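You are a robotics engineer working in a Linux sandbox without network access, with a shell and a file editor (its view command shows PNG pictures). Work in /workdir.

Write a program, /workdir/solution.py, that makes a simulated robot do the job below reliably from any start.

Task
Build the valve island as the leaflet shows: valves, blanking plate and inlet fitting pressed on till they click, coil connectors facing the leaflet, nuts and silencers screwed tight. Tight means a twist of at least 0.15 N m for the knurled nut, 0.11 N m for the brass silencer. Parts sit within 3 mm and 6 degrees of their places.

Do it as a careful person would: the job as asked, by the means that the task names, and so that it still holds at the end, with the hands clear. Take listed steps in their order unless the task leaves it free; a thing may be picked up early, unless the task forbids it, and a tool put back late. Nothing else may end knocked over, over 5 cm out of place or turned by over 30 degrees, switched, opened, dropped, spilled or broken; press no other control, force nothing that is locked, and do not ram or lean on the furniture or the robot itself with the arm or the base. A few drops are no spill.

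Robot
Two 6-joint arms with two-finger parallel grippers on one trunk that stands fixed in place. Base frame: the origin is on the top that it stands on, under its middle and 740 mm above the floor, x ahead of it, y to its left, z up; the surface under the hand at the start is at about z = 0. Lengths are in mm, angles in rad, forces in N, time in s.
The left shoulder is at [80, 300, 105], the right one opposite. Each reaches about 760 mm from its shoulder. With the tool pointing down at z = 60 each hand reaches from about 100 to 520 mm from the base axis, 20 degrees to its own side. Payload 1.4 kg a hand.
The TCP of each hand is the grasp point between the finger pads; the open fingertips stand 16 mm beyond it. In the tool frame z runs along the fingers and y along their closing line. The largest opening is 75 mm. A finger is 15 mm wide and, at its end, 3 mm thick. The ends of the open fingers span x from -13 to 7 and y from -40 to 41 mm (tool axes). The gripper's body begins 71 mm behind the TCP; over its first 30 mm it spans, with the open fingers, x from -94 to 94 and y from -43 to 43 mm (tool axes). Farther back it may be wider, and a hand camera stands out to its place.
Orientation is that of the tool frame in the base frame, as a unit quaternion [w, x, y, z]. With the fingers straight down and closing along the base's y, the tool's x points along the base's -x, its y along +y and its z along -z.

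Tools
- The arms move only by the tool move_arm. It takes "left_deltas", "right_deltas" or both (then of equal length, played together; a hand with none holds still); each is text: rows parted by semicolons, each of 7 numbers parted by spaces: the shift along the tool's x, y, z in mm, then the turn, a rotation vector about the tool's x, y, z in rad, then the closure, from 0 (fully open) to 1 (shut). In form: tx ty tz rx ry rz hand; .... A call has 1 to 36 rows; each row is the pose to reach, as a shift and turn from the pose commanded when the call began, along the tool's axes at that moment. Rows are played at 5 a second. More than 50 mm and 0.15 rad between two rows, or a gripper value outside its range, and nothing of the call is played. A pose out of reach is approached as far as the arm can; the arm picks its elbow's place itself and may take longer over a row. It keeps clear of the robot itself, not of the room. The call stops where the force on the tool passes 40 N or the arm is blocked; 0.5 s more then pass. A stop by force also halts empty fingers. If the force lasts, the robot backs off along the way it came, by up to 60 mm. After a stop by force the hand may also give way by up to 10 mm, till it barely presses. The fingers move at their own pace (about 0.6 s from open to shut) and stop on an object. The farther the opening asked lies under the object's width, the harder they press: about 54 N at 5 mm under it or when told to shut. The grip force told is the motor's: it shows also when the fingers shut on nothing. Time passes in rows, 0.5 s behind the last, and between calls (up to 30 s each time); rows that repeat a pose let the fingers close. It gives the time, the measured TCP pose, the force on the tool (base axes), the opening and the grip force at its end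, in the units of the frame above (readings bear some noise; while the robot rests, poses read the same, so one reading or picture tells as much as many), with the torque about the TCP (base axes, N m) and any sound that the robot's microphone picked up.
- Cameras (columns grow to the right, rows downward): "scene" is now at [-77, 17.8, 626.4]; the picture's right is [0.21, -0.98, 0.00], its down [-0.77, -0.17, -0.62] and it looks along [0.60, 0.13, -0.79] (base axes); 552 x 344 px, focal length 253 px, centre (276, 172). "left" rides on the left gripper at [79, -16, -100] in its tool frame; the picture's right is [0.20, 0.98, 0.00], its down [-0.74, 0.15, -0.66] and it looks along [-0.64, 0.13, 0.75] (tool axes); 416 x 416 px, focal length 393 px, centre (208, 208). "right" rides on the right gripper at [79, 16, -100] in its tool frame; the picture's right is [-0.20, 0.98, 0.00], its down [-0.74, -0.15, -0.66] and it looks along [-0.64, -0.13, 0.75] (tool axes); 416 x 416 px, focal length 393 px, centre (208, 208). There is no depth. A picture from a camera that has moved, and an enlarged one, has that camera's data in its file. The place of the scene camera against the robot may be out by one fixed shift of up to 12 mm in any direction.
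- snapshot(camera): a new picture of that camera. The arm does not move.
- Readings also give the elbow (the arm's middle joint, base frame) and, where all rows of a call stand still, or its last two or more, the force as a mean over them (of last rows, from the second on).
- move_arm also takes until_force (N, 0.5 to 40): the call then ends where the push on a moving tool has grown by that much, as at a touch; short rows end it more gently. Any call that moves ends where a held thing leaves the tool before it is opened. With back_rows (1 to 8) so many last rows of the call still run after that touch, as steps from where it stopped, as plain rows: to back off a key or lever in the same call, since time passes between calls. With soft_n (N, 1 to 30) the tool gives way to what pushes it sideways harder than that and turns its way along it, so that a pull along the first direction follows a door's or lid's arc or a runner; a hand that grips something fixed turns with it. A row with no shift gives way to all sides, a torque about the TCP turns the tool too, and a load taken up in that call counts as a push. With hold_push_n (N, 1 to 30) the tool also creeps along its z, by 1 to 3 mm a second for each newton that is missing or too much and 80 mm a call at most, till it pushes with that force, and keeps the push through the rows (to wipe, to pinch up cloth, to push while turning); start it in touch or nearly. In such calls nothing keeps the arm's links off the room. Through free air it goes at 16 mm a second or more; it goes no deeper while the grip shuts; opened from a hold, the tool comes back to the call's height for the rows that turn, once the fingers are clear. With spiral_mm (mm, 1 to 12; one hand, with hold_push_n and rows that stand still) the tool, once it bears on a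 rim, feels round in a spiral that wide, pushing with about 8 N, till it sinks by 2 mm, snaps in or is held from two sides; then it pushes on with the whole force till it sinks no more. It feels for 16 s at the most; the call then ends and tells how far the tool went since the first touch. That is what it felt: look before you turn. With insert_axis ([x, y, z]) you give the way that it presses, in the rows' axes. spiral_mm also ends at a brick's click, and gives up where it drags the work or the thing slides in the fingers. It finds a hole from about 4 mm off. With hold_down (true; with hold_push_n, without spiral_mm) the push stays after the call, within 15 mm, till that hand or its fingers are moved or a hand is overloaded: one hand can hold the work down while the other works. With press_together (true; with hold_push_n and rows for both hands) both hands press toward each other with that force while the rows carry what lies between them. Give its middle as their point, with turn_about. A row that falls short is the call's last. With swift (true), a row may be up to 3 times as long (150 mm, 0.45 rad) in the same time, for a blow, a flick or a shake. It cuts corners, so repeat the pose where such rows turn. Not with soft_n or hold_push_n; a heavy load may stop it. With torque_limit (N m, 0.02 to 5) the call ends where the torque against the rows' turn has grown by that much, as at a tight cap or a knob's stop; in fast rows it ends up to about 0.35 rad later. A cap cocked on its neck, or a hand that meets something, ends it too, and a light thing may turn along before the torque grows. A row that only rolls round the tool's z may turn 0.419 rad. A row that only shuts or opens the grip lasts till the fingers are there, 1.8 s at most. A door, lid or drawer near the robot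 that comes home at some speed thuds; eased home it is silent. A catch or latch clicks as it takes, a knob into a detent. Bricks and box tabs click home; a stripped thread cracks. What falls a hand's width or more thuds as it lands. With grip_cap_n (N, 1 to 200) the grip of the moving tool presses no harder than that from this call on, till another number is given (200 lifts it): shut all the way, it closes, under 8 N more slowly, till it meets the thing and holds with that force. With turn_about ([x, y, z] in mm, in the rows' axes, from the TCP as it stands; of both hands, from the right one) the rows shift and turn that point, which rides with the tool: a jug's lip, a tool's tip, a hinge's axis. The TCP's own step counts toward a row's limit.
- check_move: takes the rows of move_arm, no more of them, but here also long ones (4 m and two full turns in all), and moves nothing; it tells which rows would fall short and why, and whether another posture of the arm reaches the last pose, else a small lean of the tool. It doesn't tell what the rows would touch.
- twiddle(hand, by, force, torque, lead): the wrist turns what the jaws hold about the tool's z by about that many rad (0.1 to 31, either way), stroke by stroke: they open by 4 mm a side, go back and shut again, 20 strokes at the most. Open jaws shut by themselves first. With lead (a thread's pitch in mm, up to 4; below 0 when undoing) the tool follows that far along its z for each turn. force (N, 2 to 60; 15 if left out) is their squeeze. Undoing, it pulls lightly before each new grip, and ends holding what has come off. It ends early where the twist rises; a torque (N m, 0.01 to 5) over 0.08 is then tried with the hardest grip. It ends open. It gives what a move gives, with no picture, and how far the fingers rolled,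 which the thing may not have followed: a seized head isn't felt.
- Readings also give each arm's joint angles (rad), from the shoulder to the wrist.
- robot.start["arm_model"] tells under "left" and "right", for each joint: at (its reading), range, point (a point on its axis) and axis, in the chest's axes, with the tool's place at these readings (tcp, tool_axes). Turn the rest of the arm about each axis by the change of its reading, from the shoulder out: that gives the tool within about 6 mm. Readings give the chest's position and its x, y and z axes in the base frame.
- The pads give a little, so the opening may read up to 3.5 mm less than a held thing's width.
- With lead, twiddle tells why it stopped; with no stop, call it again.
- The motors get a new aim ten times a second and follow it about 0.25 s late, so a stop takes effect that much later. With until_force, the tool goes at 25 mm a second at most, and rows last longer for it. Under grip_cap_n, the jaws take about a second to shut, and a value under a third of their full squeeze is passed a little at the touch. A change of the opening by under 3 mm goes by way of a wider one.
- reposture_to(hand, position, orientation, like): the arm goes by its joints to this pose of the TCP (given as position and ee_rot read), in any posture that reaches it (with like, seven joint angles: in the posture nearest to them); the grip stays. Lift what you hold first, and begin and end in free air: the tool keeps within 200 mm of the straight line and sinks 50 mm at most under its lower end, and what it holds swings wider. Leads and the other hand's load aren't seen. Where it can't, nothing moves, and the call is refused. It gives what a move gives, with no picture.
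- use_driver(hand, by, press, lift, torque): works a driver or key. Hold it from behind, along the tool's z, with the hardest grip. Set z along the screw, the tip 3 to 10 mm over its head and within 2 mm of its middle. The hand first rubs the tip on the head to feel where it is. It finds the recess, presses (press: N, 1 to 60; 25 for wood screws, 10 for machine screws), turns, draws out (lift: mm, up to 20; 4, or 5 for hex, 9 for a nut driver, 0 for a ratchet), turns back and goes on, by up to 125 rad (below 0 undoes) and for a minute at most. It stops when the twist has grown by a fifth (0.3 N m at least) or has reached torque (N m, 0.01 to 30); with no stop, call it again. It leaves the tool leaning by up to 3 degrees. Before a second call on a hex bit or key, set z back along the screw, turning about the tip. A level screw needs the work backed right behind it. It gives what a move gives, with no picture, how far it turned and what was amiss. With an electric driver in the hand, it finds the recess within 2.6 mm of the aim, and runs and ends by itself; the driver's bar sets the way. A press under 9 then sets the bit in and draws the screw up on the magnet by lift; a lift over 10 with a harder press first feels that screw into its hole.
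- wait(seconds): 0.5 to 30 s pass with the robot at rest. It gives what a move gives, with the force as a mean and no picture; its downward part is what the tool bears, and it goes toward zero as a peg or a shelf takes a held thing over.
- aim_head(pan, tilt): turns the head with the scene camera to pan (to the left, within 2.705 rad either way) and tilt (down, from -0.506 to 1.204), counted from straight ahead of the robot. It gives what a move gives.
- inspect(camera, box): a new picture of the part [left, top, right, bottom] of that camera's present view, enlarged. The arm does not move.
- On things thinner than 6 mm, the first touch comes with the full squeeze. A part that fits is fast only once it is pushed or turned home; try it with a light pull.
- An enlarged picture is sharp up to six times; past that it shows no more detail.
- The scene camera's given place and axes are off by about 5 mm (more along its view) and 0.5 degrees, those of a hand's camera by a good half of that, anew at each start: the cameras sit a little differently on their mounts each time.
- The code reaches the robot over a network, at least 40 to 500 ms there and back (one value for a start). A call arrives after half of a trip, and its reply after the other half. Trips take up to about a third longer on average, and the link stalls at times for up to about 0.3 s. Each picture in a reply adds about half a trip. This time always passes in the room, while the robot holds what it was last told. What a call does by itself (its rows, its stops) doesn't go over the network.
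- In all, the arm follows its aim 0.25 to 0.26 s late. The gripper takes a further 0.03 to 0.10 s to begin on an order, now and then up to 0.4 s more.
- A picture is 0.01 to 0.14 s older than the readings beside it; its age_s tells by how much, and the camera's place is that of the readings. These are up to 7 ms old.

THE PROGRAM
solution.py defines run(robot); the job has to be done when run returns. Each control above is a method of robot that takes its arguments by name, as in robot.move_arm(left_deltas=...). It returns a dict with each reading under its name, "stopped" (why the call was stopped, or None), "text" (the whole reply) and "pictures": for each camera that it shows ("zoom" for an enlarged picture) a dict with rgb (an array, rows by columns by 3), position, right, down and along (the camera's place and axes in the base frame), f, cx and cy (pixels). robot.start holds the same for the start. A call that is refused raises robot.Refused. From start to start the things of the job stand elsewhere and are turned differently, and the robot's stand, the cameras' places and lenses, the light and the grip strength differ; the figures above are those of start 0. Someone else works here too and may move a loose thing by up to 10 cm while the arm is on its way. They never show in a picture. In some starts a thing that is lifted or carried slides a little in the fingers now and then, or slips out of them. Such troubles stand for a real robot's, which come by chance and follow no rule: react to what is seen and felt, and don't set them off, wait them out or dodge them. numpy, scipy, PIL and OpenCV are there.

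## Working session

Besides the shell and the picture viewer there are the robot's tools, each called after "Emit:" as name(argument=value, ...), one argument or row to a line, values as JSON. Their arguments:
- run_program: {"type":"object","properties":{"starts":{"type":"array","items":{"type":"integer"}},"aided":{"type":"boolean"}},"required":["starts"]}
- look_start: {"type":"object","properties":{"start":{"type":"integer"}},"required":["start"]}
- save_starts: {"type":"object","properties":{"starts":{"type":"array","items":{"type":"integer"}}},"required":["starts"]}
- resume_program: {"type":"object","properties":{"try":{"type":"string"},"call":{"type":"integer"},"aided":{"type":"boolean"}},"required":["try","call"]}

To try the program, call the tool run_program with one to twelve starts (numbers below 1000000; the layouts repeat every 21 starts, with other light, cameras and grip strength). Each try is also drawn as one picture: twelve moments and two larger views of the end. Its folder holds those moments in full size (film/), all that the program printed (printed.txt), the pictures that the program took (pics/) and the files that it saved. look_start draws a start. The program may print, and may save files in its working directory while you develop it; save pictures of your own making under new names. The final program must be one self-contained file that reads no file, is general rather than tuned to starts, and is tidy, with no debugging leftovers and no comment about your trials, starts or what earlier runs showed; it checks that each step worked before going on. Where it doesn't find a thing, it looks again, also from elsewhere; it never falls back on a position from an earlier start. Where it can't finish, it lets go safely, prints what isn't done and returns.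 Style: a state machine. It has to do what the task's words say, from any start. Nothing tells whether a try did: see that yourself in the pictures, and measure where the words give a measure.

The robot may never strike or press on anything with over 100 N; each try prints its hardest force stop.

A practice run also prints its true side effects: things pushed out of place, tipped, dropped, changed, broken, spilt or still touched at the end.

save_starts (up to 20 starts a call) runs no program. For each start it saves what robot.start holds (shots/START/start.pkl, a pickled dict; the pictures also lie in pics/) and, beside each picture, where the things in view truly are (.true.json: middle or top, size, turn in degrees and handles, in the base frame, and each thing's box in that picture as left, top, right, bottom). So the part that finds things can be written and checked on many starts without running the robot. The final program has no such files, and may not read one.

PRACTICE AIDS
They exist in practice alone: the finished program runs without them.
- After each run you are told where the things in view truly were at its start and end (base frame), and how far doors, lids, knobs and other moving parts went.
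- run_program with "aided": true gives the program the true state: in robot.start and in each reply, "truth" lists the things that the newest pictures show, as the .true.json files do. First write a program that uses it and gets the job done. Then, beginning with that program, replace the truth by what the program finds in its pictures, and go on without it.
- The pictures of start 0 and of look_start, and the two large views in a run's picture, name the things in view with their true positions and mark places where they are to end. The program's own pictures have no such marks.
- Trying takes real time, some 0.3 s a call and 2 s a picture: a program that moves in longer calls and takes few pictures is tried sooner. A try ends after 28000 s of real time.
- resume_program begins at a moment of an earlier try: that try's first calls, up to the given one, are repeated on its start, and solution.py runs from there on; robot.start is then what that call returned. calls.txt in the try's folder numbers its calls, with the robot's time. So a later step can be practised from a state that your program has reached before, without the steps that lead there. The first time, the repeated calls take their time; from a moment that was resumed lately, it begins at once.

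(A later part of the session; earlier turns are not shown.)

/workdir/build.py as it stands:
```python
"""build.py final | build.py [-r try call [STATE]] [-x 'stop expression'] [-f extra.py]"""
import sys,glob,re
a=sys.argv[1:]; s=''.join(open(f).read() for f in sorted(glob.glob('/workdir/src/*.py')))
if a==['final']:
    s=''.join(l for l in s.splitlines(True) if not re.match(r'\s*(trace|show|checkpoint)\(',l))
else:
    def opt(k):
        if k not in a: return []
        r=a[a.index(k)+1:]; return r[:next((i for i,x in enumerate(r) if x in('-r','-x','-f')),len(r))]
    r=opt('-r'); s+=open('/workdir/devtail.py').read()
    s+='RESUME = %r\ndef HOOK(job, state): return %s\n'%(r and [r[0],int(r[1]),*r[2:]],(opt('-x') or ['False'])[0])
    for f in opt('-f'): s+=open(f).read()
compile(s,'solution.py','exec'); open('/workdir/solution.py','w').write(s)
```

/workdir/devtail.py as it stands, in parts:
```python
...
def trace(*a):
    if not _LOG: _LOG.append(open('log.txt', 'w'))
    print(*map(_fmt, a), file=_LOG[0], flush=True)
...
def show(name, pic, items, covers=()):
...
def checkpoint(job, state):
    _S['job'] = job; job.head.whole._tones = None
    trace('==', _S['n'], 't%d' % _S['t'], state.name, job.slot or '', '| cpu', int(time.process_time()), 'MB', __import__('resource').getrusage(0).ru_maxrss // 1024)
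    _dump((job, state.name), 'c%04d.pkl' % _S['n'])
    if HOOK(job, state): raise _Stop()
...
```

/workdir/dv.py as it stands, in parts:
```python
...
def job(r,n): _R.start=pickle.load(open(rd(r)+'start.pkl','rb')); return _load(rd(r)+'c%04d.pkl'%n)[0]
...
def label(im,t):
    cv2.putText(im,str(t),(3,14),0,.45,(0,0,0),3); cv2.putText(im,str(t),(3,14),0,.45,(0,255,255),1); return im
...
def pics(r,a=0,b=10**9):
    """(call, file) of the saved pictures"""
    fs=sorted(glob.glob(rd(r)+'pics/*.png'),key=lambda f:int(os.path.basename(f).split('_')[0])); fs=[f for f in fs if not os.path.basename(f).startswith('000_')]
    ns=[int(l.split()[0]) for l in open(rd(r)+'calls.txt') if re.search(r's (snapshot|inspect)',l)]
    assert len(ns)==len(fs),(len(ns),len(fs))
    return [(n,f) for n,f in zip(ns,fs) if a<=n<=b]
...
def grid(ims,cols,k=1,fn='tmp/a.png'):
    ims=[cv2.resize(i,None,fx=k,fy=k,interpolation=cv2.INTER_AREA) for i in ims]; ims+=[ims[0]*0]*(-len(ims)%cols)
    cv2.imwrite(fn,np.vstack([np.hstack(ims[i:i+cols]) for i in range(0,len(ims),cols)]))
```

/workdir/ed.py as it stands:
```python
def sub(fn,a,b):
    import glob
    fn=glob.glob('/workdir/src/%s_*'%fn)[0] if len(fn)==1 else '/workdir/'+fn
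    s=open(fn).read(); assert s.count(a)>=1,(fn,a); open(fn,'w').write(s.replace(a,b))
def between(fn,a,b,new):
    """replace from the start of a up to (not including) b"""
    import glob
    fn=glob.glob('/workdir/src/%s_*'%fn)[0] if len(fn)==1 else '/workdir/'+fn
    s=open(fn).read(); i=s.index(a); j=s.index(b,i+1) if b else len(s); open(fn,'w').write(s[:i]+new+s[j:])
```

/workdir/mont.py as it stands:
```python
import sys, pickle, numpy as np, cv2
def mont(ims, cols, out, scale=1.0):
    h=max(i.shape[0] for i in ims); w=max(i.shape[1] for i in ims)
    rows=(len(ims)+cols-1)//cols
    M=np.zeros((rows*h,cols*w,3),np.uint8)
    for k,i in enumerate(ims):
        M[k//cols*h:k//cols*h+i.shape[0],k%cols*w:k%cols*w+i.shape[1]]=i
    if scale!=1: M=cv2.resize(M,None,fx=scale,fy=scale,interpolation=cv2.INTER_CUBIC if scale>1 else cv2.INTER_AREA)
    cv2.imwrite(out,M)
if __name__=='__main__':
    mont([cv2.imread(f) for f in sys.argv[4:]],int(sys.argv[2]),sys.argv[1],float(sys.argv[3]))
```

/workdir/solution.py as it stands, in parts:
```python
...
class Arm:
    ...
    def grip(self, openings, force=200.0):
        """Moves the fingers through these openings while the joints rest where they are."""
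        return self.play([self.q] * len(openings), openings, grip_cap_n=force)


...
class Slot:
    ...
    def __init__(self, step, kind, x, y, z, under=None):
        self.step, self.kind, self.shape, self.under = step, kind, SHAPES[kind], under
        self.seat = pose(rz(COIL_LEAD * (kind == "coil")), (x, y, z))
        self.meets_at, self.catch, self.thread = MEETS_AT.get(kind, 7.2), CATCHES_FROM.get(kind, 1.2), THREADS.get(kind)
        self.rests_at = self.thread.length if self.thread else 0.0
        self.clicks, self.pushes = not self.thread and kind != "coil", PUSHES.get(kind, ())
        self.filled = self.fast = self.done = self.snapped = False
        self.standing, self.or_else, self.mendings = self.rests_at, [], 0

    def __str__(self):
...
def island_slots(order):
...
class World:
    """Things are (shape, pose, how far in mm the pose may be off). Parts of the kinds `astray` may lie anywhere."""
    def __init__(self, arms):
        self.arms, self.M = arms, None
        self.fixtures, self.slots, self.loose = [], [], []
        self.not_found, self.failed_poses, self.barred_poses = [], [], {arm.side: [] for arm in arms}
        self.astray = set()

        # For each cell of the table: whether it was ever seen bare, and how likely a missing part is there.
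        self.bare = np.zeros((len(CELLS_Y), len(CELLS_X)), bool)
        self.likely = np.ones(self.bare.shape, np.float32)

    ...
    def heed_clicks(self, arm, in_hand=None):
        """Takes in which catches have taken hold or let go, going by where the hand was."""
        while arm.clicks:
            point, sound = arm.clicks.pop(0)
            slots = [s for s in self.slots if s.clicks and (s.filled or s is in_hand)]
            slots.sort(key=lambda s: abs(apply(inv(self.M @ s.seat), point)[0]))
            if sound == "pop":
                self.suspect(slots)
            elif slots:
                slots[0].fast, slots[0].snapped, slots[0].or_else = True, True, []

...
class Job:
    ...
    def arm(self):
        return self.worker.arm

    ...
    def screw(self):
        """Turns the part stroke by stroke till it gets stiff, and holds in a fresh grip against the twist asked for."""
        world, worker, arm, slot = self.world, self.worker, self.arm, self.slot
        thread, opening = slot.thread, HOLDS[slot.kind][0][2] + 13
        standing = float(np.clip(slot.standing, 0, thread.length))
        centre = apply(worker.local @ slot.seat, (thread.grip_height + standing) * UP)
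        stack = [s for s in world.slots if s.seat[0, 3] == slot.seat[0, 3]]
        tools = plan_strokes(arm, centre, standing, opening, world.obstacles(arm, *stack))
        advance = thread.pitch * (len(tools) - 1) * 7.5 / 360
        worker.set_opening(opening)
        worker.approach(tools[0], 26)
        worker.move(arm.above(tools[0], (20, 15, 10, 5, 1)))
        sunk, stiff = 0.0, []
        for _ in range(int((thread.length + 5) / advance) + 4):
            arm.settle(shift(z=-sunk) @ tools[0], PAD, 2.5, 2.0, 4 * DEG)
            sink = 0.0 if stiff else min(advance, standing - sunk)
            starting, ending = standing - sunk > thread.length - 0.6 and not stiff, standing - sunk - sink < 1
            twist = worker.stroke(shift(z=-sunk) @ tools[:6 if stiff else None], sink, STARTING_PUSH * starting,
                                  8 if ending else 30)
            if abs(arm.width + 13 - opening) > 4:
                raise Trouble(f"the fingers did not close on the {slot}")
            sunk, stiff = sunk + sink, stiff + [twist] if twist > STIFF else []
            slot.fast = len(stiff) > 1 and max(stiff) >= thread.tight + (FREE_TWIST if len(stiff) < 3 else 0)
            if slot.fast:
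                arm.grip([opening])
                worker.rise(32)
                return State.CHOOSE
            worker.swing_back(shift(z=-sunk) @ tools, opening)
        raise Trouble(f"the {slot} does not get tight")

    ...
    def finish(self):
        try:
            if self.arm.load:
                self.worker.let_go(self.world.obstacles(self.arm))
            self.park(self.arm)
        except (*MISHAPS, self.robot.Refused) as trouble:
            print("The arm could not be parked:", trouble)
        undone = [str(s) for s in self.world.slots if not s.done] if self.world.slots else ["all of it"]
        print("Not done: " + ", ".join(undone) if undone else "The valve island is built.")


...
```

View /workdir/tmp/a.png

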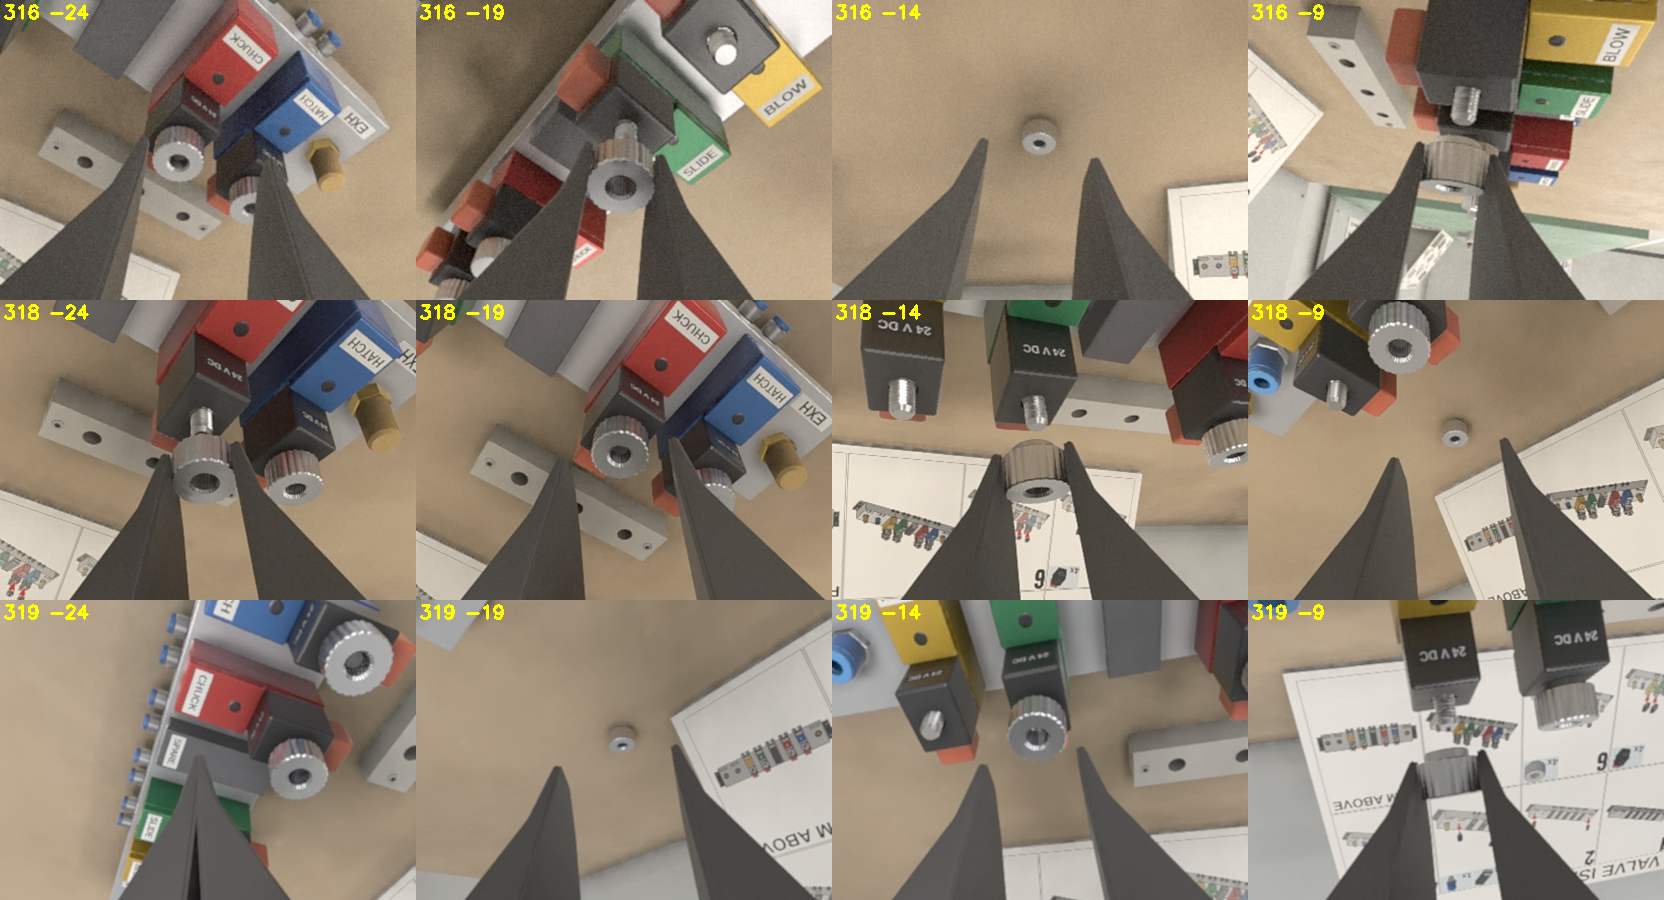

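```bash
cd /workdir && TO=150 timeout 570 ./dall | cut -c1-200
```

```text
0 26s done 16 moves 23 PUSH:gre@483/t16/24r red40s> PUSH:yel@706/t64/192r blu50s> PUSH:pla@729/t52/200r pla20w(2) yel40s CAL nut30(3)
1 22s done 16 moves 26 PUSH:red@711/t64/200r
2 33s done 16 moves 25 nut-10(3)> PUSH:coi@438/t8/104 coi20w> yel0s CAL bluO0
3 29s done 16 moves 24 PUSH:nut@698/t60/64r PUSH:nut@643/t40/120r coi20w>
4 27s done 16 moves 20 PUSH:coi@607/t36/72r yel-20s
5 24s done 16 moves 27 coi0w> PUSH:coi@681/t60/136r PUSH:coi@733/t68/200r CAL greO0>
6 55s done 16 moves 21 coi0(3)> coi-30<12>>
7 60s done 16 moves 25 CAL PUSH:coi@454/t0/96r PUSH:pla@435/t0/112
8 28s done 16 moves 26 PUSH:pla@611/t32/144r PUSH:blu@677/t48/200r red50s> PUSH:yel@746/t64/176r yel40s> coi-20w>
9 34s done 16 moves 22 red0s> CAL plaO0> yel30s<16>
10 23s done 16 moves 23 nut-10(3)> CAL redO0> coi50w>
11 32s done 16 moves 24 PUSH:gre@707/t60/200r yel50s> PUSH:red@741/t60/191r red30s nut-20<14>
12 49s done 16 moves 24 blu40s> PUSH:yel@758/t68/192r gre50s coi0w> coi-10(1)> CAL
13 48s done 16 moves 22 red0s blu-20s coi-10w(3)>
14 39s done 16 moves 24 sil-10w> red50s> PUSH:pla@750/t64/200 PUSH:pla@550/t20/31 pla30w(2)> red40s gre50s> coi10w<15>>
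15 54s done 16 moves 21 PUSH:fit@353/t0/144 gre-20s<12>>
16 50s done 16 moves 20 PUSH:coi@91/t24/160r [97] yel0s nut-30(3)<2>
17 28s done 16 moves 22 CAL redO0
18 25s done 16 moves 27 PUSH:coi@655/t52/144r PUSH:coi@696/t56/184r CAL coi20w>
19 32s done 16 moves 23 CAL nutO40(3)> PUSH:coi@553/t20/48r PUSH:coi@691/t56/200r PUSH:nut@701/t56/200r pla30<12>> yel15s nut40(3)
```

```bash
cd /workdir && cat runs/049_start315/printed.txt; tail -45 runs/049_start315/calls.txt | awk '{printf "%s:%s:%s ",$1,$2,substr($4,1,4)}'; ./py - <<'EOF'
import cv2,glob,numpy as np,os
fs=sorted(glob.glob(f'runs/049_start315/pics/*.png'),key=lambda f:int(os.path.basename(f).split('_')[0]))
ims=[]
for f in fs[-12:]:
    im=cv2.resize(cv2.imread(f),(416,416)); im=(255*(im/255)**.7).astype('u1')
    cv2.putText(im,os.path.basename(f),(3,18),0,.6,(0,255,255),2); ims.append(im)
cv2.imwrite('tmp/a.png',np.vstack([np.hstack(ims[i:i+4]) for i in range(0,12,4)]))
EOF
```

```text
Trouble in CALIBRATE: the right hand doesn't find the manifold
Trouble in INSERT: the nut has slipped out
Trouble in VERIFY: the nut on the coil on the green valve is not in its place
The valve island is built.
1671:2830.6:move 1672:2832.3:move 1673:2836.6:move 1674:2841.8:move 1675:2842.9:move 1676:2847.1:move 1677:2852.3:move 1678:2853.5:move 1679:2857.8:move 1680:2863.0:move 1681:2864.5:move 1682:2868.8:move 1683:2874.0:move 1684:2875.1:move 1685:2879.4:move 1686:2884.8:move 1687:2886.0:move 1688:2890.1:move 1689:2895.3:move 1690:2896.5:move 1691:2900.7:move 1692:2905.9:move 1693:2907.1:move 1694:2911.2:move 1695:2916.4:move 1696:2917.7:move 1697:2921.9:move 1698:2927.2:move 1699:2928.4:move 1700:2930.4:move 1701:2932.4:move 1702:2934.4:move 1703:2938.4:move 1704:2939.6:move 1705:2941.4:move 1706:2942.8:move 1707:2945.1:move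 1708:2945.3:snap 1709:2946.0:chec 1710:2949.2:move 1711:2949.5:snap 1712:2950.2:snap 1713:2950.7:insp 1714:2951.2:chec 1715:2956.0:move 
```

View /workdir/tmp/a.png

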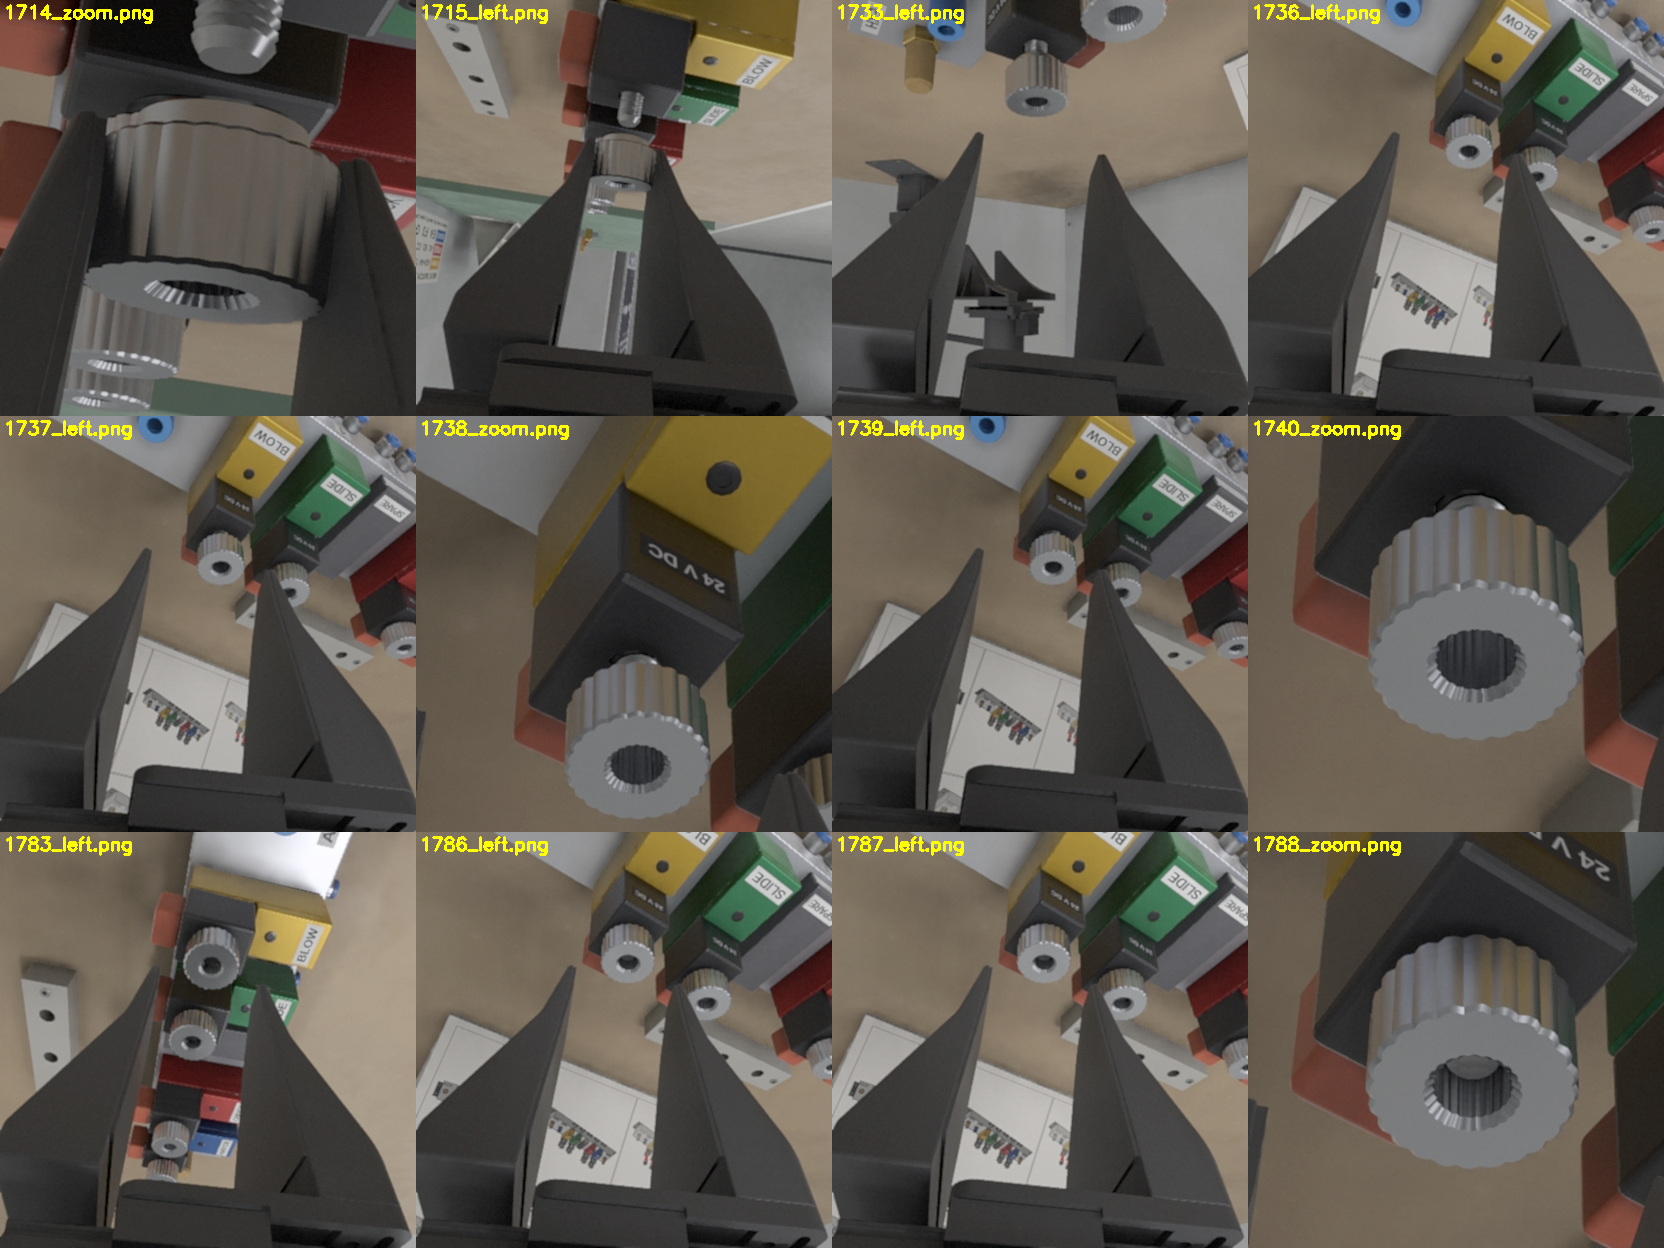

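```bash
cd /workdir && cat > tmp/e.py <<'EOF'
from ed import *
sub('h','''        self.standing, self.or_else, self.mendings = self.rests_at, [], 0
''','''        self.standing, self.or_else, self.mendings, self.twist = self.rests_at, [], 0, 0.0
''')
sub('h','''        self.astray = set()
''','''        self.astray, self.catches = set(), 0
''')
sub('h','''            point, sound = arm.clicks.pop(0)
''','''            point, sound = arm.clicks.pop(0)
            self.catches += 1 if sound == "snap" else -1
''')
sub('k','''            if slot.fast:
                arm.grip([opening])
''','''            if slot.fast:
                slot.twist = max(stiff)
                arm.grip([opening])
''')
sub('k','''        undone = [str(s) for s in self.world.slots if not s.done] if self.world.slots else ["all of it"]
        print("Not done: " + ", ".join(undone) if undone else "The valve island is built.")
''','''        slots = self.world.slots
        undone = [str(s) for s in slots if not s.done] if slots else ["all of it"]
        twists = [f"{s.kind} {s.twist:.2f} N m" for s in slots if s.thread and s.done]
        print("Not done: " + ", ".join(undone) if undone else "The valve island is built.")
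        print(f"Catches heard to hold: {self.world.catches}. Tight: {', '.join(twists) or 'nothing'}.")
''')
EOF
./py tmp/e.py && python3 build.py final && python3 lint.py; diff bak/final_049.py solution.py; cat > tmp/f.py <<'EOF'
exec(open("dv.py").read())
j=job('050_start310',116); w=j.world
w.slots=island_slots(('blue','red','plate','green','yellow')); w.catches=0
j.park=lambda *a:None
j.finish()
for s in w.slots: s.done=s.filled=True; s.twist=np.float64(.2)
j.arm.clicks=[(np.zeros(3),'snap')]*3+[(np.zeros(3),'pop')]; w.heed_clicks(j.arm)
j.finish()
print(World(w.arms).catches)
EOF
./py tmp/f.py
```

```text
unused local seen_edges eye
unused local hides grow
unused local hides eye
2978 lines; longest 130 0
49 sine, cosine = norm(axis), (np.trace(R) - 1) / 2
2040 # The tool starts at a pose and moves by a step. Where it can't get down behind the part, it rides on its far edge.
2451 print(f"Trouble in {state.name}: {trouble}")
2969 print("The arm could not be parked:", trouble)
2973 print("Not done: " + ", ".join(undone) if undone else "The valve island is built.")
2974 print(f"Catches heard to hold: {self.world.catches}. Tight: {', '.join(twists) or 'nothing'}.")
0
1493c1493
<         self.standing, self.or_else, self.mendings = self.rests_at, [], 0
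---
>         self.standing, self.or_else, self.mendings, self.twist = self.rests_at, [], 0, 0.0
1517c1517
<         self.astray = set()
---
>         self.astray, self.catches = set(), 0
1551a1552
>             self.catches += 1 if sound == "snap" else -1
1726c1727,1730
<     """How far the arm and its load keep off the obstacles and off the arm itself; bulky links count 3 mm less."""
---
>     """How far the arm and its load keep off the obstacles and off the arm itself; bulky links count 3 mm less.
> 
>     With an opening, it is for slow work of the fingers alone, which may come closer to the arm's own base.
>     """
1729c1733
<     own = gap(front + body[1:3], [(FOOT, shift(*arm.foot)), body[5]], SELF_MARGIN)
---
>     own = gap(front + body[1:3], [(FOOT, arm.stand @ shift(*arm.foot)), body[5]], SELF_MARGIN)
1731c1735
<         return own - SELF_MARGIN
---
>         most = min(most, own - SELF_MARGIN if opening is None else own / 2 - 2)
2922a2927
>                 slot.twist = max(stiff)
2965c2970,2972
<         undone = [str(s) for s in self.world.slots if not s.done] if self.world.slots else ["all of it"]
---
>         slots = self.world.slots
>         undone = [str(s) for s in slots if not s.done] if slots else ["all of it"]
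>         twists = [f"{s.kind} {s.twist:.2f} N m" for s in slots if s.thread and s.done]
2966a2974
>         print(f"Catches heard to hold: {self.world.catches}. Tight: {', '.join(twists) or 'nothing'}.")
Not done: silencer, silencer, fitting, plate, blue valve, red valve, green valve, yellow valve, coil on the blue valve, coil on the red valve, coil on the green valve, coil on the yellow valve, nut on the coil on the blue valve, nut on the coil on the red valve, nut on the coil on the green valve, nut on the coil on the yellow valve
Catches heard to hold: 0. Tight: nothing.
Not done: fitting
Catches heard to hold: 2. Tight: silencer 0.20 N m, silencer 0.20 N m, nut 0.20 N m, nut 0.20 N m, nut 0.20 N m, nut 0.20 N m.
0
```

```bash
cd /workdir && ./py - <<'EOF'
exec(open("dv.py").read())
P=pics('049_start315')
out=[]
for n,f in P:
    if 'zoom' in f or 'scene' in f or n<400: continue
    im=cv2.imread(f); h=cv2.cvtColor(im,cv2.COLOR_BGR2HSV)
    y=((h[...,0]>18)&(h[...,0]<30)&(h[...,1]>160)).mean()
    if y>0.015: out.append((n,f))
print([n for n,f in out])
sel=[x for x in out if x[0]<1100][:20]
grid([label(cv2.resize((255*(cv2.imread(f)/255)**.7).astype('u1'),(300,300)),n) for n,f in sel],5)
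EOF
```

```text
[707, 733, 735, 740, 765, 766, 893, 895, 902, 919, 931, 934, 937, 940, 944, 947, 950, 953, 1163, 1357, 1372, 1373, 1377, 1378, 1390, 1396, 1404, 1408, 1634, 1636, 1641, 1662, 1663, 1665, 1711, 1712]
```

View /workdir/tmp/a.png

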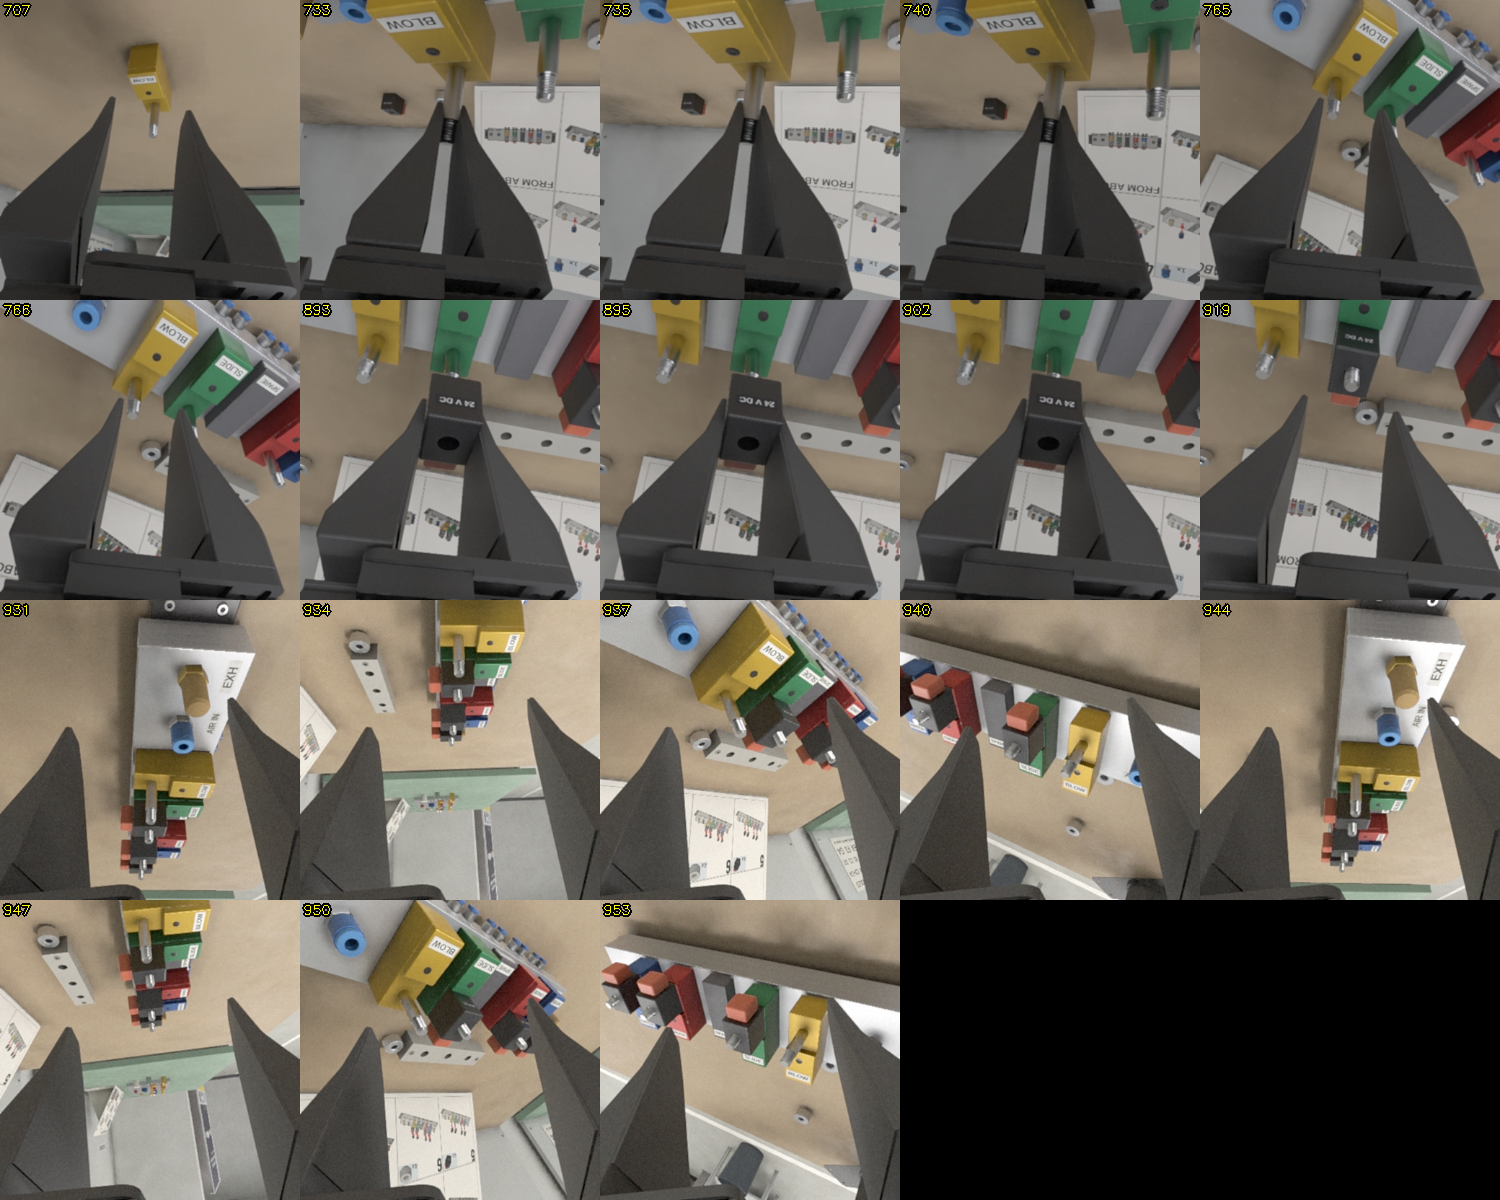

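```bash
cd /workdir && cat > tmp/e.py <<'EOF'
from ed import *
sub('k','''        print("Not done: " + ", ".join(undone) if undone else "The valve island is built.")
        print(f"Catches heard to hold: {self.world.catches}. Tight: {', '.join(twists) or 'nothing'}.")
''','''        print(f"Catches heard to hold: {self.world.catches}. Tight: {', '.join(twists) or 'nothing'}.")
        print("Not done: " + ", ".join(undone) if undone else "The valve island is built.")
''')
EOF
./py tmp/e.py && python3 build.py final && python3 lint.py | head -4 && ./py tmp/f.py | cut -c1-80 && python3 -c "import solution; print(solution.run)" && grep -c "trace(\|checkpoint(\|show(" solution.py; cp solution.py bak/final_051.py; cp -r src bak/src_051; df -h /workdir | tail -1
```

```text
unused local seen_edges eye
unused local hides eye
unused local hides grow
2978 lines; longest 130 0
Catches heard to hold: 0. Tight: nothing.
Not done: silencer, silencer, fitting, plate, blue valve, red valve, green valve
Catches heard to hold: 2. Tight: silencer 0.20 N m, silencer 0.20 N m, nut 0.20 
Not done: fitting
0
<function run at 0x7ff77ebc2b60>
1
/dev/vda        252G   22G   60G  27% /
```

```bash
cd /workdir && grep -n "trace(\|checkpoint(\|show(" solution.py; head -30 solution.py
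```

```text
49:    sine, cosine = norm(axis), (np.trace(R) - 1) / 2
"""Builds the valve island that the leaflet shows.

Lengths are in mm, angles in rad, poses are 4 x 4 matrices. The job is a state machine (class Job, at the
end of the file); above it stand the shapes, the vision, the arms and the planning that it uses.
"""
import collections
import contextlib
import enum
import functools
import itertools
import math
import re

import cv2
import numpy as np

cv2.setNumThreads(1)

# ----------------------------------------------------------------------------------------------------------
# Poses
# ----------------------------------------------------------------------------------------------------------

DEG = math.pi / 180
UP = np.array([0.0, 0.0, 1.0])


def spin(axis, a):
    """The rotation about x, y or z (axis 0, 1 or 2) by an angle, or one for each of many angles."""
    i, j = (axis + 1) % 3, (axis + 2) % 3
    R = np.zeros(np.shape(a) + (3, 3))
```

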